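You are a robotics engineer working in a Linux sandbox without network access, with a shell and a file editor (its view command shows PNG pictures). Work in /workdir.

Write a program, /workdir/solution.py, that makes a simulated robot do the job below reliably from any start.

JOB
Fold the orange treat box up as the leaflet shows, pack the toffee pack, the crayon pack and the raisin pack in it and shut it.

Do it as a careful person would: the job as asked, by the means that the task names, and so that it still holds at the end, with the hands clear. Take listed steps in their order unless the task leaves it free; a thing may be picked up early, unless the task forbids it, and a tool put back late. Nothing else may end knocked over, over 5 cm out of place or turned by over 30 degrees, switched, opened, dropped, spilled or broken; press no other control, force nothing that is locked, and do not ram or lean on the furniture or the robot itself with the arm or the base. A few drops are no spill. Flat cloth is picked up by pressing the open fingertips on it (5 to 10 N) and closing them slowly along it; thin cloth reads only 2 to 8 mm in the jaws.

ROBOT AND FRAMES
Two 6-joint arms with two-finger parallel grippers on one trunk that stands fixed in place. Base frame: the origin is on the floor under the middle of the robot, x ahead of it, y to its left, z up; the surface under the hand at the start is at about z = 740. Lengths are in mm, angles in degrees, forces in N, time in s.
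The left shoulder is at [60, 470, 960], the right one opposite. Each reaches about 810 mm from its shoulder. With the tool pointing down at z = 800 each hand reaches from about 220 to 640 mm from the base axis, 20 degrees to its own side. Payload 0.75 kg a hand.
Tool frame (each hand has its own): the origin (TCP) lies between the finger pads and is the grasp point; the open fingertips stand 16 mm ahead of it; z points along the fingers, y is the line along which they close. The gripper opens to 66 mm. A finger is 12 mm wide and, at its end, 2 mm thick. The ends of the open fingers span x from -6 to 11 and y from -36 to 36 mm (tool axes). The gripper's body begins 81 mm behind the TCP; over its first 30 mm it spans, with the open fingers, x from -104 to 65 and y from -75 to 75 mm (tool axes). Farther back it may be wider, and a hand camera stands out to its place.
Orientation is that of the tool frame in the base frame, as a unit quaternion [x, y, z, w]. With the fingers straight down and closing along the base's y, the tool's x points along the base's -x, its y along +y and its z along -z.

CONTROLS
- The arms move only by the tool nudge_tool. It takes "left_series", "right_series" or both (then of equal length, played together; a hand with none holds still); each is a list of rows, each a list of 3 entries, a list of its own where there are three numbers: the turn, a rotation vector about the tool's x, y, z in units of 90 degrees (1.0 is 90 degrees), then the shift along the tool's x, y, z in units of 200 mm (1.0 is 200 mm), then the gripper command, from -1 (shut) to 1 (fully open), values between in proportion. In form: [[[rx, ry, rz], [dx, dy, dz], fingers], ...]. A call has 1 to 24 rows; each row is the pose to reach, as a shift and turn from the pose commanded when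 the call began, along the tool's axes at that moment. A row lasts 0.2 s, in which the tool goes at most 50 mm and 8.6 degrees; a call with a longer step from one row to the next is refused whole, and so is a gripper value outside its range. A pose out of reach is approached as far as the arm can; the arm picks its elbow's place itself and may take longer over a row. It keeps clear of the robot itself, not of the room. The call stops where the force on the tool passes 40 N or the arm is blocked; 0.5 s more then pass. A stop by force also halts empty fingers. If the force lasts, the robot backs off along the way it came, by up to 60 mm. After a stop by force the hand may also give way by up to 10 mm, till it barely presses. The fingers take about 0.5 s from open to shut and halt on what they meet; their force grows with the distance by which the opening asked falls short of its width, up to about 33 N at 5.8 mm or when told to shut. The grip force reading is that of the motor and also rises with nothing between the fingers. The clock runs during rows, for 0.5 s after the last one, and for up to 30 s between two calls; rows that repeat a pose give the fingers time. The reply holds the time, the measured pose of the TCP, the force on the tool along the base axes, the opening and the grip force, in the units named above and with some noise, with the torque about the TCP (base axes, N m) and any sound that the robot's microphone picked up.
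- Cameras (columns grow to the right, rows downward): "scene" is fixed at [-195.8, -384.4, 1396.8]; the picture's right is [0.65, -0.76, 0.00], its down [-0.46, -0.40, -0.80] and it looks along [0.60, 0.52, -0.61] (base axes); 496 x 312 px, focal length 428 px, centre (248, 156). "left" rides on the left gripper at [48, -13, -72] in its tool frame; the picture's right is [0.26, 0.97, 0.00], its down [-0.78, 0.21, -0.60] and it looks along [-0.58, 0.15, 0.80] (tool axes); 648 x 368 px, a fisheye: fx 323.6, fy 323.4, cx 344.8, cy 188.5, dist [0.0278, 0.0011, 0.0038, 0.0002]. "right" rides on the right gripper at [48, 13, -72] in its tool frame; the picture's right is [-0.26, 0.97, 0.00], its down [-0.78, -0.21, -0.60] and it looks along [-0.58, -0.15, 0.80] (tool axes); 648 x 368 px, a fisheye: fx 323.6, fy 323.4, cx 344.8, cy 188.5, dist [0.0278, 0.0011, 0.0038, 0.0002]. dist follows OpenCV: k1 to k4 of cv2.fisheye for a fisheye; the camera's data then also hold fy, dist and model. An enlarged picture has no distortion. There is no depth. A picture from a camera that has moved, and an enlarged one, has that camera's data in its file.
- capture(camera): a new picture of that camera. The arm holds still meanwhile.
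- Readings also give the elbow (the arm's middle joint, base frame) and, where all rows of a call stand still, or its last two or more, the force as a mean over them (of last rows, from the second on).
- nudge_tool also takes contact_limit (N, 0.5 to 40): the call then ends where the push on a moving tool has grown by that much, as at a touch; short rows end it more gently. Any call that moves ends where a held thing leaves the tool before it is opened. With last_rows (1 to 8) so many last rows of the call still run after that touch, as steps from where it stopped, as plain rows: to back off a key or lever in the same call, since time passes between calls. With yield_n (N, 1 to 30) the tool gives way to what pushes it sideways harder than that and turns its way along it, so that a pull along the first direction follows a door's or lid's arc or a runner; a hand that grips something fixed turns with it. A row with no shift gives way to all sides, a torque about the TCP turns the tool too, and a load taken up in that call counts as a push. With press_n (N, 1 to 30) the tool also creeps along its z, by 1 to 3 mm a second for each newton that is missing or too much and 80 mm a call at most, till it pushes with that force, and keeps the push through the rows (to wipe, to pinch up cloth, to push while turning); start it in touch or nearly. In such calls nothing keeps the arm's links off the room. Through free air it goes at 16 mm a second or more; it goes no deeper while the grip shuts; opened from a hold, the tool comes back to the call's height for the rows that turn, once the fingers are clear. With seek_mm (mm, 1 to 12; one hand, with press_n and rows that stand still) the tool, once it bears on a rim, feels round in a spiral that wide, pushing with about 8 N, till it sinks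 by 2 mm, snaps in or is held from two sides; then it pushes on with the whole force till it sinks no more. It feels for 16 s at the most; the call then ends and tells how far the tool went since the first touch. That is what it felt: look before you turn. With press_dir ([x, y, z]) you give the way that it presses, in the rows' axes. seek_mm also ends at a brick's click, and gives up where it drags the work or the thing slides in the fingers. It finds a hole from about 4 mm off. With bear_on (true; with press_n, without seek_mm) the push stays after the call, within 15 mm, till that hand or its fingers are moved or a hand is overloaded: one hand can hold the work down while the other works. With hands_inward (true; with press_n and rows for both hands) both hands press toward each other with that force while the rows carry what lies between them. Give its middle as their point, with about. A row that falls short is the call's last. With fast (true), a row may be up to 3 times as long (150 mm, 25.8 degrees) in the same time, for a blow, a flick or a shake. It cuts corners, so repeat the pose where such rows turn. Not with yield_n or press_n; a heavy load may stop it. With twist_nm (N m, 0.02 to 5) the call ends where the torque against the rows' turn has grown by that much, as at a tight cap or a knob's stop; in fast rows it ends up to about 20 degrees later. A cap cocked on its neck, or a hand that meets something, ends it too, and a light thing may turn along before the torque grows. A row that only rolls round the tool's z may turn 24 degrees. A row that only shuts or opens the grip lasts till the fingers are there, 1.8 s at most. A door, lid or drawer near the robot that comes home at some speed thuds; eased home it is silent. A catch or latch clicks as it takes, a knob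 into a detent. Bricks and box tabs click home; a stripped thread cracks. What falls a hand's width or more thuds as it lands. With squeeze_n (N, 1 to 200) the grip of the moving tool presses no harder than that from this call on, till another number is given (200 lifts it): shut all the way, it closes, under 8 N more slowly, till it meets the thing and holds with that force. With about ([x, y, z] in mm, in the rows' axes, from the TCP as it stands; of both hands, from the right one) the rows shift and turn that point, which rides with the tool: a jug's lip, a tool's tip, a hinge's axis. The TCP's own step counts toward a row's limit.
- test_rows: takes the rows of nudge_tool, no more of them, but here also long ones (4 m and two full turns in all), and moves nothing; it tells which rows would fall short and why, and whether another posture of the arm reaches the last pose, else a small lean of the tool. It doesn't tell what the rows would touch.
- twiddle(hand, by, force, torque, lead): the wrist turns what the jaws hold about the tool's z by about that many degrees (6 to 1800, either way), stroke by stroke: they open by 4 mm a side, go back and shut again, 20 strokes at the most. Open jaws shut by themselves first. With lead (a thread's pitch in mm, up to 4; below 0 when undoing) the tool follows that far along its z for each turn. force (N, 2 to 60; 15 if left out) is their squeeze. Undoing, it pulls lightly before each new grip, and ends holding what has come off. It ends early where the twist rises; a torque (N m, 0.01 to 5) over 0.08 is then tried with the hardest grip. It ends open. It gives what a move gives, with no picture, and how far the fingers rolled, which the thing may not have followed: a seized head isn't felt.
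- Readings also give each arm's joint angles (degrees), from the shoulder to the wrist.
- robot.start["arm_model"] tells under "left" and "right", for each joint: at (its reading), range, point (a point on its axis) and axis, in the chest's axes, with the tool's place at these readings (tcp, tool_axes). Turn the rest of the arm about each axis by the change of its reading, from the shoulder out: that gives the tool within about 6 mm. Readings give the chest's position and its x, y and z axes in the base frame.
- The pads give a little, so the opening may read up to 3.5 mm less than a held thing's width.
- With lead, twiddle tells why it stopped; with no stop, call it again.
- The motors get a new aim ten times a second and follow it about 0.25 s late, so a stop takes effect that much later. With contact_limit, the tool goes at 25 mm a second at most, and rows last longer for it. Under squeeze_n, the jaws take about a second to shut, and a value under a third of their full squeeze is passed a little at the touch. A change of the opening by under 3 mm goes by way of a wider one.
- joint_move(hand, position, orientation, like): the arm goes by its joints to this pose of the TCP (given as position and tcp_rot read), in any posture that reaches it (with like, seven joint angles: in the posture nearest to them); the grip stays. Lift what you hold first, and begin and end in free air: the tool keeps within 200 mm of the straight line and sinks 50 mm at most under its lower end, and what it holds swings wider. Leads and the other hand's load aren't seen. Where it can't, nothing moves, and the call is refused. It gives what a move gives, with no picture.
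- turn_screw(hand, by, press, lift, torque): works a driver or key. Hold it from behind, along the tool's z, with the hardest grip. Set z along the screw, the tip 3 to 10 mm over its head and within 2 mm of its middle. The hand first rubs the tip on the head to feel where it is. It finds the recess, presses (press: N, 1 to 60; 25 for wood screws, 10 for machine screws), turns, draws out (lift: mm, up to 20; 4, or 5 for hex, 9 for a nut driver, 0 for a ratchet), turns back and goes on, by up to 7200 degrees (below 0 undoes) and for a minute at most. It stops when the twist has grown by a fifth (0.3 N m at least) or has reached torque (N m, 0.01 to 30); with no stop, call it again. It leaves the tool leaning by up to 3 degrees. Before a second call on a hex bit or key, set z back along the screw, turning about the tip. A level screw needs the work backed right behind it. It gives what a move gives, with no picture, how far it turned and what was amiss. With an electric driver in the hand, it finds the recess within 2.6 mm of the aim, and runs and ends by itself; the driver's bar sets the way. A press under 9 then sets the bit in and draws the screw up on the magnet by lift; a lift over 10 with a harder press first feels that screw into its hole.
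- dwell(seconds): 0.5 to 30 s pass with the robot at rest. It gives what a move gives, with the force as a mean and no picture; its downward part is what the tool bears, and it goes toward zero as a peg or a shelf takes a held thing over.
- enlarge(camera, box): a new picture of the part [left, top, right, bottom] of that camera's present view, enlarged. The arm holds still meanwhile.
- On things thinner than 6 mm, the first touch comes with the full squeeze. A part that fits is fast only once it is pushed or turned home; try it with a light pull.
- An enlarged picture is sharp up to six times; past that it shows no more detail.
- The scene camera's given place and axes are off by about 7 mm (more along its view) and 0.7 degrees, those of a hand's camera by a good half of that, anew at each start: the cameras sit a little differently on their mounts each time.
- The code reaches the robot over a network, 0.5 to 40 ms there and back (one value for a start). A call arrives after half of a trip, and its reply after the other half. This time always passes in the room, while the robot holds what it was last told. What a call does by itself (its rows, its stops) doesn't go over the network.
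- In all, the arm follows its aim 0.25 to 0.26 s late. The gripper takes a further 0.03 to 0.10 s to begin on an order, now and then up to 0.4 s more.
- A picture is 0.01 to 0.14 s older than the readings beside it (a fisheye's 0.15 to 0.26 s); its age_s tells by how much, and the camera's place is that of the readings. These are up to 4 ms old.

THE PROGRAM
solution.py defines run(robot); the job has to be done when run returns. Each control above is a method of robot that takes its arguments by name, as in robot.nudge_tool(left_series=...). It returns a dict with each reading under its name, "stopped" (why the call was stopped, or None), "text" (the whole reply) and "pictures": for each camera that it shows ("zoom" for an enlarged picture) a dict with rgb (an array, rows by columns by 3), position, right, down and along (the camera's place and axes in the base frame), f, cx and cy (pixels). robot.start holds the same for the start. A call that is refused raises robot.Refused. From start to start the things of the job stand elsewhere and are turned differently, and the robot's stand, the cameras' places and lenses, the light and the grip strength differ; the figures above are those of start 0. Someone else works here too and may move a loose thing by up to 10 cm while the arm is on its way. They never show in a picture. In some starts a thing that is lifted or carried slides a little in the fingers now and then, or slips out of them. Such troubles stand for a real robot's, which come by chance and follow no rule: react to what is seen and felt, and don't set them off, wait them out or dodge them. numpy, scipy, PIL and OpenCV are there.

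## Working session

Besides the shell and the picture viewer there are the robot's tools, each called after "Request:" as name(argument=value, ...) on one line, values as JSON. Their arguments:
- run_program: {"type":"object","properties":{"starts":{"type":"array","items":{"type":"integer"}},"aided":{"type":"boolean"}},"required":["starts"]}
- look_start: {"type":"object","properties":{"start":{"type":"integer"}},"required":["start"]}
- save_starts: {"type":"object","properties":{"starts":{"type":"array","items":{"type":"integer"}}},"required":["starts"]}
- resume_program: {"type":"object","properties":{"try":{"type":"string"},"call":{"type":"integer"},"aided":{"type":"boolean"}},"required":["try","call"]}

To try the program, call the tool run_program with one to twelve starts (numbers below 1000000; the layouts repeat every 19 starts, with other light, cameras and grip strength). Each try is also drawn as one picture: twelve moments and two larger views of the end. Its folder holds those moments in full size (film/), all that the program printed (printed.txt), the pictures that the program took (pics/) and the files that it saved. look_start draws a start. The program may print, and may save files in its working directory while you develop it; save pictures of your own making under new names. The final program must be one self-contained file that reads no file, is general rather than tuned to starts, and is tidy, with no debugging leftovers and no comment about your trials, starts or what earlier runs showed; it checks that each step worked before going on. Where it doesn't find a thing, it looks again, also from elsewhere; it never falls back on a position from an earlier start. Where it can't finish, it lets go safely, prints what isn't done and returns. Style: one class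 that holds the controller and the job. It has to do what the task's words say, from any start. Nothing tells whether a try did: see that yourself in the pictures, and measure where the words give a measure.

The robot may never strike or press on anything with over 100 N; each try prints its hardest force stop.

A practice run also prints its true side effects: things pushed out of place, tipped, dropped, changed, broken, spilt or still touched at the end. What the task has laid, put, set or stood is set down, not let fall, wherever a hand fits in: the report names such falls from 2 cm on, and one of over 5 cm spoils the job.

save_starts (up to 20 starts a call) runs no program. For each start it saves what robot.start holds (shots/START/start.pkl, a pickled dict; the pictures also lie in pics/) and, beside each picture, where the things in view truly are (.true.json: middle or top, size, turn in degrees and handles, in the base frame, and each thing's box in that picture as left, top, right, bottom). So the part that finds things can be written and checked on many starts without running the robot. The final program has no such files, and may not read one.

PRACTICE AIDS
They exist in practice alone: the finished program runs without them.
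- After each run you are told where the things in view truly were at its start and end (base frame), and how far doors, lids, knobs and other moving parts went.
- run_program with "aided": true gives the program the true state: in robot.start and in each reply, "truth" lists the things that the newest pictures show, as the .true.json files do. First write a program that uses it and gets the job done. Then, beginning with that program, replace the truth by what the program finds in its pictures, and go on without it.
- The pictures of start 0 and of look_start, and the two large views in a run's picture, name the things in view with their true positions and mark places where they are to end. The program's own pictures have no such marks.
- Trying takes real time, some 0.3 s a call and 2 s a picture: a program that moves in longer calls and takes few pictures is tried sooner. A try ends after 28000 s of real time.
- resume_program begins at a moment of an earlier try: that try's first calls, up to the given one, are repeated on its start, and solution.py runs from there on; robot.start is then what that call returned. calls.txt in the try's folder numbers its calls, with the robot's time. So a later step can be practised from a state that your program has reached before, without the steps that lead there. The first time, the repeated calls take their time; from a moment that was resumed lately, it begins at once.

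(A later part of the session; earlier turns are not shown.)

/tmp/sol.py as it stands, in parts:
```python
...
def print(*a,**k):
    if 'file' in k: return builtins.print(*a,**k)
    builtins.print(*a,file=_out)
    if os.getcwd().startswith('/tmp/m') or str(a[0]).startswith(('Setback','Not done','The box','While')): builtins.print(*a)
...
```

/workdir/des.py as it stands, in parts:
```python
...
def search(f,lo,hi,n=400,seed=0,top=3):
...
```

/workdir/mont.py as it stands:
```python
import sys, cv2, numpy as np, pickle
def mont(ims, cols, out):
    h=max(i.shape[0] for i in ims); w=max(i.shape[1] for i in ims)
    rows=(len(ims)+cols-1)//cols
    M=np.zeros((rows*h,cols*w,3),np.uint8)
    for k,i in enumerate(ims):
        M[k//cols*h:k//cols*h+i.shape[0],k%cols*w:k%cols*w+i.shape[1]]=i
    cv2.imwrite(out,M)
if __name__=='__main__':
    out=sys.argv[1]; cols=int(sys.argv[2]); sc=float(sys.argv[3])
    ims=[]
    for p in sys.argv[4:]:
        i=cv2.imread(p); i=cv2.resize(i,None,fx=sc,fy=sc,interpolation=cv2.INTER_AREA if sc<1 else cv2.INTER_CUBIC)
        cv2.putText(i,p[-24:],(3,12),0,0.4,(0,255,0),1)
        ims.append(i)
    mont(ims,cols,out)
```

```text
truly, parts that move: orange treat box front wall turns from 90 (shut) to 0 (open) degrees: 0 at the start, 0 to 146.5 on the way, 82.7 at the end; orange treat box left front ear turns from 90 (shut) to 0 (open) degrees: -0 at the start, -37.6 to 150.6 on the way, 89.5 at the end; orange treat box right inner wall turns from 90 (shut) to 0 (open) degrees: 0 at the start, 0 to 111.6 on the way, 97.7 at the end; orange treat box right front ear turns from 90 (shut) to 0 (open) degrees: -0 at the start, -28.8 to 156.4 on the way, 89.6 at the end; orange treat box left outer wall turns from 90 (shut) to 0 (open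) degrees: -0 at the start, -0.4 to 90.3 on the way, 89.5 at the end; orange treat box left wall top turns from 90 (shut) to 0 (open) degrees: -0 at the start, -0.6 to 96.6 on the way, 81.9 at the end; orange treat box right wall top turns from 90 (shut) to 0 (open) degrees: -0 at the start, -0 to 94 on the way, 81.3 at the end; orange treat box right outer wall turns from 90 (shut) to 0 (open) degrees: -0 at the start, -0.2 to 91.9 on the way, 89.5 at the end
Setback while laying it out: the box does not follow the fingers.
Setback while packing: a move was cut short: stopped in row 2 (right hand): the force on the tool passed its limit at 40 N (the readings are from after the stop); the commanded pose is now the measured one.
Setback while packing: the crayon pack is not in the fingers.
Setback while shutting the lid: the lid has sprung open.
Setback while shutting the lid: the lid has sprung open.
Setback while shutting the lid: the lid has sprung open.
Setback while shutting the lid: the lid has sprung open.
Not done: shutting the lid.

start 1005: the program ran to its end; ended at 1260 s after 681 calls; force stops 0; side effects: none; picture: runs/099_start1005/film.png
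truly, at the start (base frame, mm): orange treat box middle [337.0, 163.0, 741.0], turned -77.0 degrees; toffee pack middle [303.0, -159.0, 749.0], turned -89.0 degrees; orange treat box inside top [341.0, 164.0, 743.0], turned -77.0 degrees; crayon pack middle [469.0, -44.0, 748.0], turned -103.0 degrees; raisin pack middle [549.0, -149.0, 749.0], turned -64.0 degrees; orange treat box front wall middle [263.0, 147.0, 741.0], turned to 0.0 degrees (shut 90.0, open 0.0); orange treat box right inner wall middle [373.0, 4.0, 741.0], turned to 0.0 degrees (shut 90.0, open 0.0); orange treat box right outer wall middle [361.0, 58.0, 741.0], turned to -0.0 degrees (shut 90.0, open 0.0); orange treat box back wall middle [411.0, 180.0, 741.0], turned to -0.0 degrees (shut 90.0, open 0.0); orange treat box right front ear middle [287.0, 47.0, 741.0], turned to -0.0 degrees (shut 90.0, open 0.0); orange treat box right wall top middle [367.0, 31.0, 741.0], turned to -0.0 degrees (shut 90.0, open 0.0); orange treat box right back ear middle [432.0, 80.0, 741.0], turned to 0.0 degrees (shut 90.0, open 0.0); orange treat box left outer wall middle [313.0, 269.0, 741.0], turned to -0.0 degrees (shut 90.0, open 0.0); orange treat box left front ear middle [241.0, 246.0, 741.0], turned to -0.0 degrees (shut 90.0, open 0.0); orange treat box left back ear middle [387.0, 279.0, 741.0], turned to 0.0 degrees (shut 90.0, open 0.0); orange treat box left wall top middle [307.0, 296.0, 741.0], turned to -0.0 degrees (shut 90.0, open 0.0)
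truly, at the end (base frame, mm): orange treat box middle [386.0, 75.0, 741.0], turned -87.0 degrees; toffee pack middle [392.0, 28.0, 752.0], turned -85.0 degrees; orange treat box left wall top middle [382.0, 156.0, 791.0], turned to 83.3 degrees (shut 90.0, open 0.0); handle tip middle [309.0, 392.0, 746.0], turned 0.0 degrees; orange treat box left lid wing middle [380.0, 148.0, 783.0], turned to 88.3 degrees (shut 90.0, open 0.0); orange treat box left front ear middle [349.0, 154.0, 767.0], turned to 89.4 degrees (shut 90.0, open 0.0); orange treat box left outer wall middle [381.0, 159.0, 766.0], turned to 89.4 degrees (shut 90.0, open 0.0); orange treat box left inner wall middle [382.0, 152.0, 768.0], turned to 95.8 degrees (shut 90.0, open 0.0); handle tip middle [309.0, 440.0, 746.0], turned 0.0 degrees; tipped twine middle [420.0, 416.0, 742.0]; mug middle [597.0, -330.0, 927.0], turned -160.0 degrees; orange treat box right wall top middle [390.0, -5.0, 791.0], turned to 83.6 degrees (shut 90.0, open 0.0); orange treat box lid middle [389.0, 76.0, 800.0], turned to 79.4 degrees (shut 90.0, open 0.0); orange treat box tuck flap middle [337.0, 73.0, 789.0], turned to 93.2 degrees (shut 90.0, open 0.0); orange treat box right lid wing middle [388.0, 3.0, 783.0], turned to 88.2 degrees (shut 90.0, open 0.0); orange treat box right front ear middle [358.0, -6.0, 767.0], turned to 89.5 degrees (shut 90.0, open 0.0)
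truly, parts that move: orange treat box front wall turns from 90 (shut) to 0 (open) degrees: 0 at the start, 0 to 145.9 on the way, 82.9 at the end; orange treat box right inner wall turns from 90 (shut) to 0 (open) degrees: 0 at the start, 0 to 110.4 on the way, 95.5 at the end; orange treat box right outer wall turns from 90 (shut) to 0 (open) degrees: -0 at the start, -1.1 to 92 on the way, 89.4 at the end; orange treat box back wall turns from 90 (shut) to 0 (open) degrees: -0 at the start, -0.1 to 90.1 on the way, 89.6 at the end; orange treat box right front ear turns from 90 (shut) to 0 (open) degrees: -0 at the start, -23 to 159.6 on the way, 89.5 at the end; orange treat box right wall top turns from 90 (shut) to 0 (open) degrees: -0 at the start, -0 to 96.4 on the way, 83.6 at the end; orange treat box right back ear turns from 90 (shut) to 0 (open) degrees: 0 at the start, -21.6 to 158.7 on the way, 89.4 at the end; orange treat box left outer wall turns from 90 (shut) to 0 (open) degrees: -0 at the start, -0.1 to 90.1 on the way, 89.4 at the end
Setback while shutting the lid: the lid has sprung open.
Setback while shutting the lid: the lid has sprung open.
Setback while shutting the lid: the lid has sprung open.
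Setback while shutting the lid: the lid has sprung open.
Not done: shutting the lid.

start 1006: the program ran to its end; ended at 1398 s after 757 calls; force stops 0; side effects: none; picture: runs/099_start1006/film.png
truly, at the start (base frame, mm): orange treat box middle [406.0, 111.0, 741.0], turned -64.0 degrees; toffee pack middle [359.0, -102.0, 749.0], turned -63.0 degrees; orange treat box inside top [410.0, 113.0, 743.0], turned -64.0 degrees; crayon pack middle [472.0, -165.0, 748.0], turned -81.0 degrees; raisin pack middle [488.0, -102.0, 749.0], turned -63.0 degrees; orange treat box right front ear middle [383.0, -13.0, 741.0], turned to -0.0 degrees (shut 90.0, open 0.0); orange treat box left front ear middle [295.0, 171.0, 741.0], turned to -0.0 degrees (shut 90.0, open 0.0); orange treat box front wall middle [338.0, 79.0, 741.0], turned to 0.0 degrees (shut 90.0, open 0.0); orange treat box left outer wall middle [360.0, 209.0, 741.0], turned to -0.0 degrees (shut 90.0, open 0.0); orange treat box left wall top middle [348.0, 234.0, 741.0], turned to -0.0 degrees (shut 90.0, open 0.0); orange treat box right inner wall middle [477.0, -36.0, 741.0], turned to 0.0 degrees (shut 90.0, open 0.0); orange treat box left inner wall middle [336.0, 258.0, 741.0], turned to 0.0 degrees (shut 90.0, open 0.0); orange treat box right wall top middle [465.0, -11.0, 741.0], turned to -0.0 degrees (shut 90.0, open 0.0); orange treat box right outer wall middle [453.0, 14.0, 741.0], turned to -0.0 degrees (shut 90.0, open 0.0); orange treat box left back ear middle [430.0, 236.0, 741.0], turned to 0.0 degrees (shut 90.0, open 0.0); orange treat box back wall middle [475.0, 144.0, 741.0], turned to -0.0 degrees (shut 90.0, open 0.0)
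truly, at the end (base frame, mm): orange treat box middle [392.0, 58.0, 741.0], turned -90.0 degrees; orange treat box inside top [396.0, 58.0, 743.0], turned -90.0 degrees; orange treat box left wall top middle [393.0, 139.0, 791.0], turned to 82.6 degrees (shut 90.0, open 0.0); orange treat box left front ear middle [362.0, 139.0, 766.0], turned to 89.4 degrees (shut 90.0, open 0.0); orange treat box left outer wall middle [393.0, 142.0, 766.0], turned to 89.4 degrees (shut 90.0, open 0.0); orange treat box left inner wall middle [393.0, 135.0, 768.0], turned to 96.5 degrees (shut 90.0, open 0.0); orange treat box left lid wing middle [393.0, 131.0, 771.0], turned to 88.7 degrees (shut 90.0, open 0.0); orange treat box right wall top middle [392.0, -22.0, 791.0], turned to 83.0 degrees (shut 90.0, open 0.0); tipped twine middle [470.0, 416.0, 742.0]; orange treat box right front ear middle [361.0, -21.0, 766.0], turned to 89.4 degrees (shut 90.0, open 0.0); orange treat box right outer wall middle [392.0, -25.0, 766.0], turned to 89.4 degrees (shut 90.0, open 0.0); orange treat box right inner wall middle [392.0, -18.0, 768.0], turned to 96.1 degrees (shut 90.0, open 0.0); orange treat box right lid wing middle [392.0, -14.0, 771.0], turned to 88.7 degrees (shut 90.0, open 0.0); orange treat box lid middle [392.0, 58.0, 788.0], turned to 91.1 degrees (shut 90.0, open 0.0); orange treat box front wall middle [339.0, 59.0, 766.0], turned to 86.1 degrees (shut 90.0, open 0.0); orange treat box tuck flap middle [343.0, 59.0, 765.0], turned to 88.3 degrees (shut 90.0, open 0.0)
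truly, parts that move: orange treat box right front ear turns from 90 (shut) to 0 (open) degrees: -0 at the start, -26.6 to 152.7 on the way, 89.4 at the end; orange treat box left front ear turns from 90 (shut) to 0 (open) degrees: -0 at the start, -37.9 to 159.8 on the way, 89.4 at the end; orange treat box front wall turns from 90 (shut) to 0 (open) degrees: 0 at the start, -0.1 to 146 on the way, 86.1 at the end; orange treat box left outer wall turns from 90 (shut) to 0 (open) degrees: -0 at the start, -0.1 to 90.4 on the way, 89.4 at the end; orange treat box left wall top turns from 90 (shut) to 0 (open) degrees: -0 at the start, -0.5 to 94 on the way, 82.6 at the end; orange treat box right inner wall turns from 90 (shut) to 0 (open) degrees: 0 at the start, 0 to 110.5 on the way, 96.1 at the end; orange treat box left inner wall turns from 90 (shut) to 0 (open) degrees: 0 at the start, 0 to 111.6 on the way, 96.5 at the end; orange treat box right wall top turns from 90 (shut) to 0 (open) degrees: -0 at the start, -0 to 97.8 on the way, 83 at the end
Setback while shutting the lid: the lid has sprung open.
Setback while shutting the lid: the lid has sprung open.
Setback while shutting the lid: the lid has sprung open.
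Setback while shutting the lid: the lid has sprung open.
Not done: shutting the lid.

start 1007: the program ran to its end; ended at 1363 s after 757 calls; force stops 1, the hardest at 46 N; side effects: none; picture: runs/099_start1007/film.png
truly, at the start (base frame, mm): orange treat box middle [400.0, 152.0, 741.0], turned -62.0 degrees; toffee pack middle [276.0, -139.0, 749.0], turned -56.0 degrees; orange treat box inside top [404.0, 154.0, 743.0], turned -62.0 degrees; crayon pack middle [388.0, -91.0, 748.0], turned -65.0 degrees; raisin pack middle [421.0, -159.0, 749.0], turned -90.0 degrees; orange treat box front wall middle [334.0, 116.0, 741.0], turned to 0.0 degrees (shut 90.0, open 0.0); orange treat box left front ear middle [286.0, 206.0, 741.0], turned to -0.0 degrees (shut 90.0, open 0.0); orange treat box left outer wall middle [349.0, 247.0, 741.0], turned to -0.0 degrees (shut 90.0, open 0.0); orange treat box left wall top middle [336.0, 271.0, 741.0], turned to -0.0 degrees (shut 90.0, open 0.0); mug middle [597.0, -330.0, 927.0], turned -160.0 degrees; orange treat box left inner wall middle [323.0, 295.0, 741.0], turned to 0.0 degrees (shut 90.0, open 0.0); orange treat box right front ear middle [383.0, 26.0, 741.0], turned to -0.0 degrees (shut 90.0, open 0.0); orange treat box back wall middle [467.0, 188.0, 741.0], turned to -0.0 degrees (shut 90.0, open 0.0); orange treat box left back ear middle [417.0, 277.0, 741.0], turned to 0.0 degrees (shut 90.0, open 0.0); orange treat box right outer wall middle [452.0, 57.0, 741.0], turned to -0.0 degrees (shut 90.0, open 0.0); orange treat box right wall top middle [465.0, 32.0, 741.0], turned to -0.0 degrees (shut 90.0, open 0.0)
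truly, at the end (base frame, mm): orange treat box middle [423.0, -3.0, 741.0], turned -105.0 degrees; toffee pack middle [391.0, -52.0, 752.0], turned -103.0 degrees; orange treat box inside top [427.0, -4.0, 743.0], turned -105.0 degrees; crayon pack middle [424.0, 57.0, 751.0], turned -105.0 degrees; raisin pack middle [401.0, 10.0, 752.0], turned -105.0 degrees; orange treat box right lid wing middle [404.0, -74.0, 810.0], turned to 87.1 degrees (shut 90.0, open 0.0); orange treat box right wall top middle [402.0, -81.0, 791.0], turned to 85.6 degrees (shut 90.0, open 0.0); handle tip middle [309.0, 392.0, 746.0], turned 0.0 degrees; orange treat box right outer wall middle [401.0, -84.0, 766.0], turned to 89.4 degrees (shut 90.0, open 0.0); orange treat box right front ear middle [371.0, -72.0, 767.0], turned to 89.4 degrees (shut 90.0, open 0.0); handle tip middle [309.0, 440.0, 746.0], turned 0.0 degrees; tipped twine middle [420.0, 416.0, 742.0]; orange treat box tuck flap middle [378.0, 9.0, 850.0], turned to 53.2 degrees (shut 90.0, open 0.0); orange treat box lid middle [435.0, -6.0, 823.0], turned to 48.1 degrees (shut 90.0, open 0.0); mug middle [597.0, -330.0, 927.0], turned -160.0 degrees; eyelet bucket middle [360.0, 565.0, 812.0], turned 147.0 degrees
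truly, parts that move: orange treat box front wall turns from 90 (shut) to 0 (open) degrees: 0 at the start, 0 to 145.7 on the way, 83.2 at the end; orange treat box left front ear turns from 90 (shut) to 0 (open) degrees: -0 at the start, -36.6 to 162.1 on the way, 89.4 at the end; orange treat box left outer wall turns from 90 (shut) to 0 (open) degrees: -0 at the start, -0.1 to 90.2 on the way, 89.4 at the end; orange treat box left wall top turns from 90 (shut) to 0 (open) degrees: -0 at the start, -0.7 to 93.9 on the way, 83.3 at the end; orange treat box left inner wall turns from 90 (shut) to 0 (open) degrees: 0 at the start, 0 to 110.7 on the way, 95.8 at the end; orange treat box right front ear turns from 90 (shut) to 0 (open) degrees: -0 at the start, -25.5 to 159.7 on the way, 89.4 at the end; orange treat box back wall turns from 90 (shut) to 0 (open) degrees: -0 at the start, -0 to 91.6 on the way, 91.5 at the end; orange treat box left back ear turns from 90 (shut) to 0 (open) degrees: 0 at the start, -39.6 to 157.2 on the way, 89.4 at the end
Setback while laying it out: the box does not follow the fingers.
Setback while shutting the lid: the lid has sprung open.
Setback while shutting the lid: a move was cut short: stopped in row 2 (left hand): the force on the tool passed its limit at 46 N (the readings are from after the stop); the commanded pose is now the measured one.
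Setback while shutting the lid: the lid has sprung open.
Setback while shutting the lid: the left hand cannot reach [525.  65. 830.].
Not done: shutting the lid.

start 1008: the program ran to its end; ended at 1011 s after 535 calls; force stops 2, the hardest at 43 N; side effects: none; picture: runs/099_start1008/film.png
truly, at the start (base frame, mm): orange treat box middle [301.0, 156.0, 741.0], turned -80.0 degrees; toffee pack middle [288.0, -147.0, 749.0], turned -65.0 degrees; orange treat box inside top [304.0, 157.0, 743.0], turned -80.0 degrees; crayon pack middle [526.0, -20.0, 748.0], turned -84.0 degrees; raisin pack middle [424.0, -157.0, 749.0], turned -95.0 degrees; orange treat box right inner wall middle [330.0, -4.0, 741.0], turned to 0.0 degrees (shut 90.0, open 0.0); orange treat box right wall top middle [325.0, 23.0, 741.0], turned to -0.0 degrees (shut 90.0, open 0.0); orange treat box left back ear middle [356.0, 270.0, 741.0], turned to 0.0 degrees (shut 90.0, open 0.0); orange treat box back wall middle [375.0, 170.0, 741.0], turned to -0.0 degrees (shut 90.0, open 0.0); orange treat box left outer wall middle [281.0, 263.0, 741.0], turned to -0.0 degrees (shut 90.0, open 0.0); orange treat box left lid wing middle [433.0, 272.0, 741.0], turned to 0.0 degrees (shut 90.0, open 0.0); orange treat box right outer wall middle [320.0, 50.0, 741.0], turned to -0.0 degrees (shut 90.0, open 0.0); orange treat box lid middle [449.0, 183.0, 741.0], turned to -0.0 degrees (shut 90.0, open 0.0); orange treat box left wall top middle [276.0, 290.0, 741.0], turned to -0.0 degrees (shut 90.0, open 0.0); orange treat box right front ear middle [245.0, 43.0, 741.0], turned to -0.0 degrees (shut 90.0, open 0.0); orange treat box left inner wall middle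 [271.0, 317.0, 741.0], turned to 0.0 degrees (shut 90.0, open 0.0)
truly, at the end (base frame, mm): orange treat box inside top [383.0, 73.0, 743.0], turned -89.0 degrees; handle tip middle [309.0, 392.0, 746.0], turned 0.0 degrees; orange treat box left wall top middle [378.0, 153.0, 791.0], turned to 82.5 degrees (shut 90.0, open 0.0); orange treat box left front ear middle [346.0, 152.0, 767.0], turned to 89.5 degrees (shut 90.0, open 0.0); orange treat box left outer wall middle [378.0, 156.0, 766.0], turned to 89.4 degrees (shut 90.0, open 0.0); handle tip middle [309.0, 440.0, 746.0], turned 0.0 degrees; orange treat box left inner wall middle [378.0, 149.0, 768.0], turned to 96.6 degrees (shut 90.0, open 0.0); orange treat box left lid wing middle [378.0, 145.0, 771.0], turned to 88.7 degrees (shut 90.0, open 0.0); tipped twine middle [420.0, 416.0, 742.0]; orange treat box right wall top middle [380.0, -8.0, 791.0], turned to 81.1 degrees (shut 90.0, open 0.0); mug middle [597.0, -330.0, 927.0], turned -160.0 degrees; orange treat box lid middle [379.0, 73.0, 788.0], turned to 91.1 degrees (shut 90.0, open 0.0); orange treat box right front ear middle [348.0, -8.0, 767.0], turned to 89.4 degrees (shut 90.0, open 0.0); eyelet bucket middle [360.0, 565.0, 812.0], turned 147.0 degrees; orange treat box right outer wall middle [380.0, -11.0, 766.0], turned to 89.5 degrees (shut 90.0, open 0.0); orange treat box right inner wall middle [380.0, -4.0, 768.0], turned to 97.9 degrees (shut 90.0, open 0.0)
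truly, parts that move: orange treat box right inner wall turns from 90 (shut) to 0 (open) degrees: 0 at the start, 0 to 110.9 on the way, 97.9 at the end; orange treat box right wall top turns from 90 (shut) to 0 (open) degrees: -0 at the start, -0 to 99.3 on the way, 81.1 at the end; orange treat box left back ear turns from 90 (shut) to 0 (open) degrees: 0 at the start, -39.5 to 160.4 on the way, 89.4 at the end; orange treat box back wall turns from 90 (shut) to 0 (open) degrees: -0 at the start, -0 to 91.8 on the way, 91.6 at the end; orange treat box left outer wall turns from 90 (shut) to 0 (open) degrees: -0 at the start, -0.4 to 90 on the way, 89.4 at the end; orange treat box left lid wing turns from 90 (shut) to 0 (open) degrees: 0 at the start, -12.7 to 146 on the way, 88.7 at the end; orange treat box right outer wall turns from 90 (shut) to 0 (open) degrees: -0 at the start, -3 to 90.5 on the way, 89.5 at the end; orange treat box lid turns from 90 (shut) to 0 (open) degrees: -0 at the start, -5.2 to 91.1 on the way, 91.1 at the end
Setback while folding the side walls: a move was cut short: stopped in row 8 (right hand): the force on the tool passed its limit at 40 N (the readings are from after the stop); the commanded pose is now the measured one.
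While drawing back: a move was cut short: stopped in row 3 (right hand): the force on the tool passed its limit at 43 N (the readings are from after the stop); the commanded pose is now the measured one
The box is folded, packed and shut.

start 1009: the program ran to its end; ended at 985 s after 523 calls; force stops 0; side effects: none; picture: runs/099_start1009/film.png
truly, at the start (base frame, mm): orange treat box middle [371.0, 100.0, 741.0], turned -81.0 degrees; toffee pack middle [311.0, -162.0, 749.0], turned -96.0 degrees; orange treat box inside top [375.0, 101.0, 743.0], turned -81.0 degrees; crayon pack middle [408.0, -173.0, 748.0], turned -83.0 degrees; raisin pack middle [524.0, -33.0, 749.0], turned -93.0 degrees; orange treat box back wall middle [447.0, 112.0, 741.0], turned to -0.0 degrees (shut 90.0, open 0.0); orange treat box left back ear middle [429.0, 213.0, 741.0], turned to 0.0 degrees (shut 90.0, open 0.0); orange treat box left outer wall middle [354.0, 207.0, 741.0], turned to -0.0 degrees (shut 90.0, open 0.0); orange treat box front wall middle [297.0, 88.0, 741.0], turned to 0.0 degrees (shut 90.0, open 0.0); orange treat box left wall top middle [350.0, 234.0, 741.0], turned to -0.0 degrees (shut 90.0, open 0.0); orange treat box lid middle [520.0, 124.0, 741.0], turned to -0.0 degrees (shut 90.0, open 0.0); orange treat box right back ear middle [461.0, 11.0, 741.0], turned to 0.0 degrees (shut 90.0, open 0.0); orange treat box left front ear middle [282.0, 189.0, 741.0], turned to -0.0 degrees (shut 90.0, open 0.0); orange treat box left lid wing middle [507.0, 212.0, 741.0], turned to 0.0 degrees (shut 90.0, open 0.0); orange treat box right outer wall middle [388.0, -7.0, 741.0], turned to -0.0 degrees (shut 90.0, open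 0.0); orange treat box left inner wall middle [346.0, 261.0, 741.0], turned to 0.0 degrees (shut 90.0, open 0.0)
truly, at the end (base frame, mm): orange treat box middle [383.0, 77.0, 741.0], turned -91.0 degrees; orange treat box inside top [387.0, 77.0, 743.0], turned -91.0 degrees; orange treat box left wall top middle [384.0, 158.0, 791.0], turned to 83.5 degrees (shut 90.0, open 0.0); handle tip middle [309.0, 392.0, 746.0], turned 0.0 degrees; orange treat box left front ear middle [351.0, 158.0, 767.0], turned to 89.4 degrees (shut 90.0, open 0.0); orange treat box left outer wall middle [384.0, 161.0, 766.0], turned to 89.4 degrees (shut 90.0, open 0.0); orange treat box left inner wall middle [384.0, 154.0, 768.0], turned to 95.6 degrees (shut 90.0, open 0.0); orange treat box left lid wing middle [386.0, 150.0, 771.0], turned to 88.7 degrees (shut 90.0, open 0.0); handle tip middle [309.0, 440.0, 746.0], turned 0.0 degrees; tipped twine middle [420.0, 416.0, 742.0]; mug middle [597.0, -330.0, 927.0], turned -160.0 degrees; orange treat box right wall top middle [381.0, -3.0, 791.0], turned to 82.3 degrees (shut 90.0, open 0.0); orange treat box lid middle [385.0, 77.0, 788.0], turned to 93.8 degrees (shut 90.0, open 0.0); eyelet bucket middle [360.0, 565.0, 812.0], turned 147.0 degrees; orange treat box right front ear middle [349.0, -2.0, 767.0], turned to 89.4 degrees (shut 90.0, open 0.0); orange treat box right outer wall middle [381.0, -6.0, 766.0], turned to 89.4 degrees (shut 90.0, open 0.0)
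truly, parts that move: orange treat box back wall turns from 90 (shut) to 0 (open) degrees: -0 at the start, -0.1 to 92.7 on the way, 88.9 at the end; orange treat box left back ear turns from 90 (shut) to 0 (open) degrees: 0 at the start, -40.2 to 157.7 on the way, 89.4 at the end; orange treat box left outer wall turns from 90 (shut) to 0 (open) degrees: -0 at the start, -0.5 to 90 on the way, 89.4 at the end; orange treat box front wall turns from 90 (shut) to 0 (open) degrees: 0 at the start, 0 to 146.5 on the way, 82.8 at the end; orange treat box left wall top turns from 90 (shut) to 0 (open) degrees: -0 at the start, -0.6 to 97.2 on the way, 83.5 at the end; orange treat box lid turns from 90 (shut) to 0 (open) degrees: -0 at the start, -5.2 to 94 on the way, 93.8 at the end; orange treat box right back ear turns from 90 (shut) to 0 (open) degrees: 0 at the start, -24.4 to 160.1 on the way, 89.4 at the end; orange treat box left front ear turns from 90 (shut) to 0 (open) degrees: -0 at the start, -38.2 to 151.5 on the way, 89.4 at the end
The box is folded, packed and shut.

start 1010: the program ran to its end; ended at 1039 s after 567 calls; force stops 0; side effects: none; picture: runs/099_start1010/film.png
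truly, at the start (base frame, mm): orange treat box middle [320.0, 91.0, 741.0], turned -64.0 degrees; toffee pack middle [257.0, -163.0, 749.0], turned -57.0 degrees; orange treat box inside top [323.0, 92.0, 743.0], turned -64.0 degrees; crayon pack middle [524.0, -23.0, 748.0], turned -87.0 degrees; raisin pack middle [493.0, -107.0, 749.0], turned -101.0 degrees; orange treat box left lid wing middle [418.0, 237.0, 741.0], turned to 0.0 degrees (shut 90.0, open 0.0); orange treat box left back ear middle [343.0, 215.0, 741.0], turned to 0.0 degrees (shut 90.0, open 0.0); orange treat box back wall middle [389.0, 124.0, 741.0], turned to -0.0 degrees (shut 90.0, open 0.0); orange treat box lid middle [455.0, 156.0, 741.0], turned to -0.0 degrees (shut 90.0, open 0.0); orange treat box left outer wall middle [273.0, 188.0, 741.0], turned to -0.0 degrees (shut 90.0, open 0.0); orange treat box tuck flap middle [519.0, 186.0, 741.0], turned to -0.0 degrees (shut 90.0, open 0.0); orange treat box left wall top middle [261.0, 213.0, 741.0], turned to -0.0 degrees (shut 90.0, open 0.0); ball of twine middle [531.0, 312.0, 776.0], turned -58.0 degrees; orange treat box left inner wall middle [249.0, 237.0, 741.0], turned to 0.0 degrees (shut 90.0, open 0.0); orange treat box right lid wing middle [495.0, 76.0, 741.0], turned to 0.0 degrees (shut 90.0, open 0.0); orange treat box right inner wall middle [390.0, -56.0, 741.0], turned to 0.0 degrees (shut 90.0, open 0.0)
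truly, at the end (base frame, mm): orange treat box inside top [384.0, 81.0, 743.0], turned -87.0 degrees; handle tip middle [309.0, 392.0, 746.0], turned 0.0 degrees; orange treat box left wall top middle [375.0, 161.0, 791.0], turned to 83.3 degrees (shut 90.0, open 0.0); handle tip middle [309.0, 440.0, 746.0], turned 0.0 degrees; orange treat box left front ear middle [343.0, 159.0, 767.0], turned to 89.6 degrees (shut 90.0, open 0.0); orange treat box left outer wall middle [375.0, 165.0, 766.0], turned to 89.4 degrees (shut 90.0, open 0.0); orange treat box left inner wall middle [376.0, 158.0, 768.0], turned to 95.8 degrees (shut 90.0, open 0.0); orange treat box left lid wing middle [376.0, 154.0, 771.0], turned to 88.7 degrees (shut 90.0, open 0.0); tipped twine middle [420.0, 416.0, 742.0]; ball of twine middle [531.0, 312.0, 776.0], turned -58.0 degrees; orange treat box right wall top middle [385.0, 1.0, 791.0], turned to 82.5 degrees (shut 90.0, open 0.0); mug middle [597.0, -330.0, 927.0], turned -160.0 degrees; eyelet bucket middle [360.0, 565.0, 812.0], turned 147.0 degrees; orange treat box lid middle [380.0, 81.0, 788.0], turned to 91.1 degrees (shut 90.0, open 0.0); orange treat box right front ear middle [352.0, -1.0, 767.0], turned to 89.5 degrees (shut 90.0, open 0.0); orange treat box right outer wall middle [385.0, -2.0, 766.0], turned to 89.4 degrees (shut 90.0, open 0.0)
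truly, parts that move: orange treat box left lid wing turns from 90 (shut) to 0 (open) degrees: 0 at the start, -12 to 144.5 on the way, 88.7 at the end; orange treat box left back ear turns from 90 (shut) to 0 (open) degrees: 0 at the start, -39.4 to 156.4 on the way, 89.4 at the end; orange treat box back wall turns from 90 (shut) to 0 (open) degrees: -0 at the start, -0 to 92.6 on the way, 91.6 at the end; orange treat box lid turns from 90 (shut) to 0 (open) degrees: -0 at the start, -6.8 to 91.1 on the way, 91.1 at the end; orange treat box left outer wall turns from 90 (shut) to 0 (open) degrees: -0 at the start, -0.1 to 90.2 on the way, 89.4 at the end; orange treat box tuck flap turns from 90 (shut) to 0 (open) degrees: -0 at the start, -27.8 to 117.9 on the way, 88.2 at the end; orange treat box left wall top turns from 90 (shut) to 0 (open) degrees: -0 at the start, -0.7 to 96.4 on the way, 83.3 at the end; orange treat box left inner wall turns from 90 (shut) to 0 (open) degrees: 0 at the start, 0 to 109.8 on the way, 95.8 at the end
Setback while packing: the raisin pack is not in the fingers.
The box is folded, packed and shut.

start 1011: the program ran to its end; ended at 1248 s after 658 calls; force stops 1, the hardest at 42 N; side effects: none; picture: runs/099_start1011/film.png
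truly, at the start (base frame, mm): orange treat box middle [372.0, 101.0, 741.0], turned -117.0 degrees; toffee pack middle [262.0, -110.0, 749.0], turned -96.0 degrees; orange treat box inside top [375.0, 99.0, 743.0], turned -117.0 degrees; crayon pack middle [360.0, -141.0, 748.0], turned -96.0 degrees; raisin pack middle [453.0, -165.0, 749.0], turned -65.0 degrees; orange treat box front wall middle [305.0, 135.0, 741.0], turned to 0.0 degrees (shut 90.0, open 0.0); orange treat box right inner wall middle [297.0, -44.0, 741.0], turned to 0.0 degrees (shut 90.0, open 0.0); orange treat box left front ear middle [352.0, 225.0, 741.0], turned to -0.0 degrees (shut 90.0, open 0.0); orange treat box right wall top middle [309.0, -20.0, 741.0], turned to -0.0 degrees (shut 90.0, open 0.0); orange treat box left outer wall middle [421.0, 196.0, 741.0], turned to -0.0 degrees (shut 90.0, open 0.0); orange treat box right front ear middle [259.0, 44.0, 741.0], turned to -0.0 degrees (shut 90.0, open 0.0); orange treat box right back ear middle [391.0, -24.0, 741.0], turned to 0.0 degrees (shut 90.0, open 0.0); orange treat box back wall middle [440.0, 66.0, 741.0], turned to -0.0 degrees (shut 90.0, open 0.0); orange treat box right outer wall middle [322.0, 5.0, 741.0], turned to -0.0 degrees (shut 90.0, open 0.0); orange treat box left wall top middle [434.0, 221.0, 741.0], turned to -0.0 degrees (shut 90.0, open 0.0); orange treat box right lid wing middle [465.0, -49.0, 741.0], turned to 0.0 degrees (shut 90.0, open 0.0)
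truly, at the end (base frame, mm): orange treat box middle [458.0, -81.0, 741.0], turned -98.0 degrees; toffee pack middle [437.0, -133.0, 752.0], turned -97.0 degrees; orange treat box inside top [462.0, -81.0, 743.0], turned -98.0 degrees; crayon pack middle [451.0, -20.0, 751.0], turned -98.0 degrees; raisin pack middle [440.0, -84.0, 752.0], turned -97.0 degrees; orange treat box right lid wing middle [448.0, -153.0, 811.0], turned to 87.0 degrees (shut 90.0, open 0.0); orange treat box tuck flap middle [416.0, -75.0, 846.0], turned to 72.0 degrees (shut 90.0, open 0.0); orange treat box right wall top middle [447.0, -160.0, 791.0], turned to 82.3 degrees (shut 90.0, open 0.0); orange treat box right front ear middle [415.0, -156.0, 767.0], turned to 89.4 degrees (shut 90.0, open 0.0); orange treat box right outer wall middle [447.0, -163.0, 766.0], turned to 89.4 degrees (shut 90.0, open 0.0); orange treat box right inner wall middle [448.0, -156.0, 768.0], turned to 96.8 degrees (shut 90.0, open 0.0); handle tip middle [309.0, 392.0, 746.0], turned 0.0 degrees; orange treat box lid middle [471.0, -82.0, 824.0], turned to 46.8 degrees (shut 90.0, open 0.0); handle tip middle [309.0, 440.0, 746.0], turned 0.0 degrees; orange treat box front wall middle [404.0, -73.0, 766.0], turned to 83.4 degrees (shut 90.0, open 0.0); tipped twine middle [420.0, 416.0, 742.0]
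truly, parts that move: orange treat box front wall turns from 90 (shut) to 0 (open) degrees: 0 at the start, 0 to 146.5 on the way, 83.4 at the end; orange treat box right inner wall turns from 90 (shut) to 0 (open) degrees: 0 at the start, 0 to 111.3 on the way, 96.8 at the end; orange treat box left front ear turns from 90 (shut) to 0 (open) degrees: -0 at the start, -38.6 to 156.2 on the way, 89.4 at the end; orange treat box right wall top turns from 90 (shut) to 0 (open) degrees: -0 at the start, -0 to 93.4 on the way, 82.3 at the end; orange treat box left outer wall turns from 90 (shut) to 0 (open) degrees: -0 at the start, -0.1 to 90 on the way, 89.4 at the end; orange treat box right front ear turns from 90 (shut) to 0 (open) degrees: -0 at the start, -29.1 to 158 on the way, 89.4 at the end; orange treat box right back ear turns from 90 (shut) to 0 (open) degrees: 0 at the start, -24.5 to 168.3 on the way, 89.4 at the end; orange treat box back wall turns from 90 (shut) to 0 (open) degrees: -0 at the start, -0 to 92.7 on the way, 91.5 at the end
Setback while laying it out: the toffee pack is not in the fingers.
Setback while folding in the ears: a move was cut short: stopped in row 2 (left hand): the force on the tool passed its limit at 42 N (the readings are from after the stop); the commanded pose is now the measured one.
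Setback while shutting the lid: the lid has sprung open.
Setback while shutting the lid: the left hand cannot reach [493.  -5. 819.].
Setback while shutting the lid: the left hand cannot reach [492.  47. 930.].
Setback while shutting the lid: the left hand cannot reach [492.  47. 930.].
Not done: shutting the lid.
```

```bash
cd /workdir
ls runs/099_start1003/pics/*.png | xargs -n1 basename | tr '\n' ' '; echo; ls runs/099_start1001/pics/*.png | xargs -n1 basename | tr '\n' ' '; grep -v nudge runs/099_start1001/calls.txt | sed -n 25,50p | tr '\n' ';'
```

```text
000_left.png 000_right.png 000_scene.png 005_left.png 009_left.png 011_left.png 014_left.png 016_left.png 019_left.png 023_left.png 028_right.png 031_right.png 033_right.png 036_right.png 038_right.png 041_right.png 043_right.png 047_right.png 049_right.png 071_left.png 084_left.png 096_left.png 106_left.png 136_left.png 159_left.png 181_left.png 205_left.png 219_right.png 242_right.png 261_left.png 273_right.png 290_right.png 305_right.png 334_left.png 352_left.png 364_left.png 378_left.png 403_left.png 406_right.png 408_right.png 410_right.png 418_left.png 427_right.png 430_right.png 440_left.png 449_right.png 451_right.png 462_left.png 471_right.png 475_left.png 478_right.png 480_right.png 482_right.png 484_right.png 486_right.png 488_right.png 493_left.png 496_right.png 498_right.png 500_right.png 502_right.png 504_right.png 506_right.png 510_left.png 513_right.png 515_right.png 517_right.png 519_right.png 521_right.png 523_right.png 
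000_left.png 000_right.png 000_scene.png 005_left.png 009_left.png 012_left.png 014_left.png 017_left.png 020_left.png 024_left.png 029_right.png 032_right.png 034_right.png 037_right.png 039_right.png 042_right.png 044_right.png 048_right.png 050_right.png 071_right.png 092_left.png 104_left.png 116_left.png 124_left.png 154_left.png 178_left.png 199_left.png 225_left.png 239_right.png 262_right.png 279_right.png 293_right.png 331_left.png 341_left.png 356_left.png 378_left.png 381_right.png 383_right.png 385_right.png 395_left.png 405_right.png 407_right.png 417_left.png 427_right.png 429_right.png 439_left.png 448_right.png 452_left.png 464_right.png 481_right.png 490_left.png 502_left.png 518_left.png 521_left.png 542_left.png 551_left.png 593_left.png 596_left.png 604_left.png 655_left.png 658_left.png 665_left.png 717_left.png 720_left.png 727_left.png 778_left.png 157 299.5 s dwell;164 316.6 s capture;187 375.4 s capture;200 402.8 s capture;221 442.5 s capture;237 471.3 s capture;250 497.4 s capture;286 561.4 s capture;295 577.9 s capture;309 603.9 s capture;330 643.9 s capture;333 650.1 s capture;335 653.1 s capture;337 655.2 s capture;347 666.7 s capture;356 681.6 s capture;358 684.6 s capture;368 696.2 s capture;377 710.4 s capture;379 714.2 s capture;389 727.8 s capture;398 742.7 s capture;401 746.4 s capture;413 767.4 s capture;423 791.1 s dwell;429 799.2 s capture;
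```

```bash
cd /workdir && rm -f v/a.png && python3 - <<'EOF'
import cv2
from mont import mont
ims=[]
for r,ns in (('1003',(427,449,471)),('1001',(405,427,448))):
    for n in ns:
        i=cv2.imread(f'runs/099_start{r}/pics/{n:03d}_right.png')[0:200,190:520]; i=cv2.resize(i,None,fx=1.3,fy=1.3); cv2.putText(i,f'{r} {n}',(3,14),0,0.5,(0,255,0),1); ims.append(i)
mont(ims,3,'v/a.png')
EOF
sed -n '389,399p' runs/099_start1001/calls.txt | tr '\n' ';'; ls runs/099_start1001/
```

```text
389 727.8 s capture;390 731.4 s nudge_tool;391 732.4 s nudge_tool;392 733.3 s nudge_tool;393 734.2 s nudge_tool;394 736.8 s nudge_tool;395 738.8 s nudge_tool;396 741.1 s nudge_tool;397 742.7 s nudge_tool;398 742.7 s capture;399 745.0 s nudge_tool;calls.txt
film
film.png
pics
printed.txt
solution.py
```

View /workdir/v/a.png

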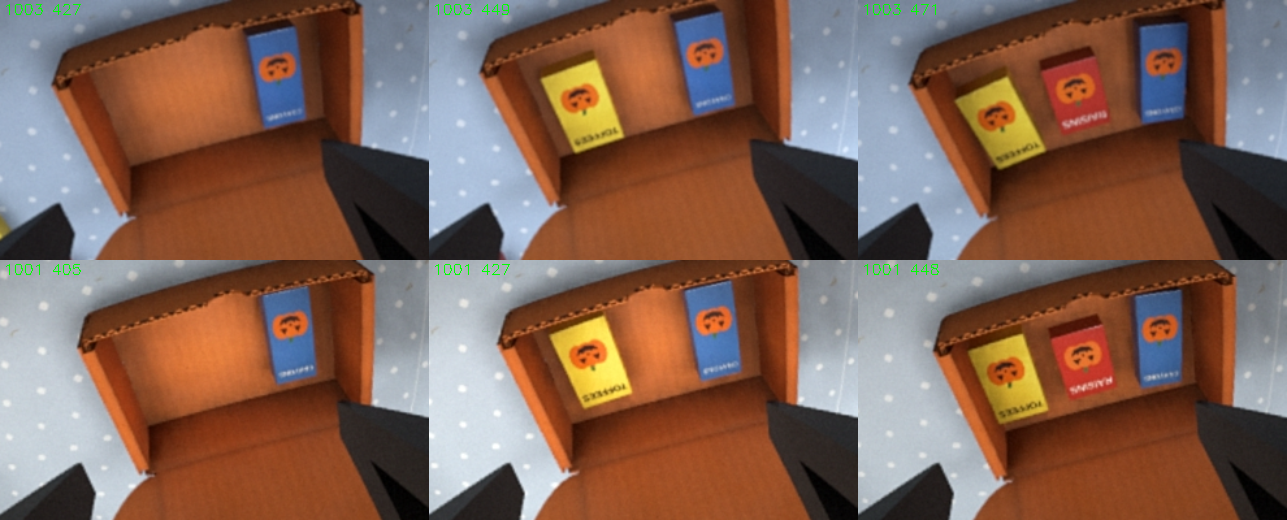

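```bash
cd /workdir && rm -f v/a.png && python3 - <<'EOF'
import cv2,glob
from mont import mont
ims=[]
for r,k in (('1000',4),('1006',4),('1007',0),('1011',0)):
    f=sorted(glob.glob(f'runs/099_start{r}/pics/*_left.png'))
    print(r,[x[-12:-9] for x in f[-14:]])
    sel={'1000':f[-4:],'1006':[f[-10],f[-7],f[-4],f[-1]],'1007':f[-14:-10],'1011':f[-9:-5]}[r]
    for p in sel:
        i=cv2.imread(p)[0:300,150:490]; cv2.putText(i,f'{r} {p[-12:-9]}',(3,14),0,0.5,(0,255,0),1); ims.append(i)
mont(ims,4,'v/a.png')
EOF
for s in runs/092_*; do sed -n '/MARK fill/,/MARK fold_wings/p' $s/out.txt | python3 -c "
import sys,re,numpy as np
o=[];b=None
for l in sys.stdin:
    m=re.search(r'at\[([^]]*)\]',l)
    if m: b=np.array(m.group(1).split(),float); o.append('|')
    m=re.search(r'pack (\w+) \[([^]]*)\]',l)
    if m and b is not None:
        p=np.array(m.group(2).split(),float); d=p[:2]-b[:2]; a=np.radians(b[2]); y=-d[0]*np.sin(a)+d[1]*np.cos(a)
        if abs(y)<70: o.append('%s%.0f'%(m.group(1)[0],y))
print(re.sub(r'(\| )+','| ',' '.join(o)))"; done
```

```text
1000 ['382', '396', '420', '437', '459', '481', '493', '533', '544', '561', '563', '584', '593', '644']
1006 ['553', '561', '604', '607', '614', '666', '669', '676', '727', '731', '748', '765', '774', '817']
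1007 ['603', '657', '660', '674', '692', '694', '710', '713', '721', '768', '771', '789', '806', '814']
1011 ['512', '523', '539', '541', '562', '571', '623', '627', '643', '659', '667', '674', '692', '708']
| c-6 | c-9 t40 | c-3 t41 r-49
| c-1 | c-1 t49 | c-1 t48 r-49
| c-1 | c-15 t38 | c-19 t39 r-52
| c-4 | c-8 t41 | c-1 t44 r-48
| t-2 | c42 t-8 | c42 t-2 r-49
| c6 | c9 t-45 | c-9 t-49 r50
| c1 | c12 t-47 | c-15 t-52 r48
| c0 | c8 t-47 | c1 t-49 r52
| c-2 | c-10 t42 | c-1 t45 r-49
| c-5 | c-4 | c-14 t42 | c3 t45 r-48
| c-2 | c-15 t44 | c-12 t52 r-52
| t-7 | c46 t-8 | c47 t5 r-50
```

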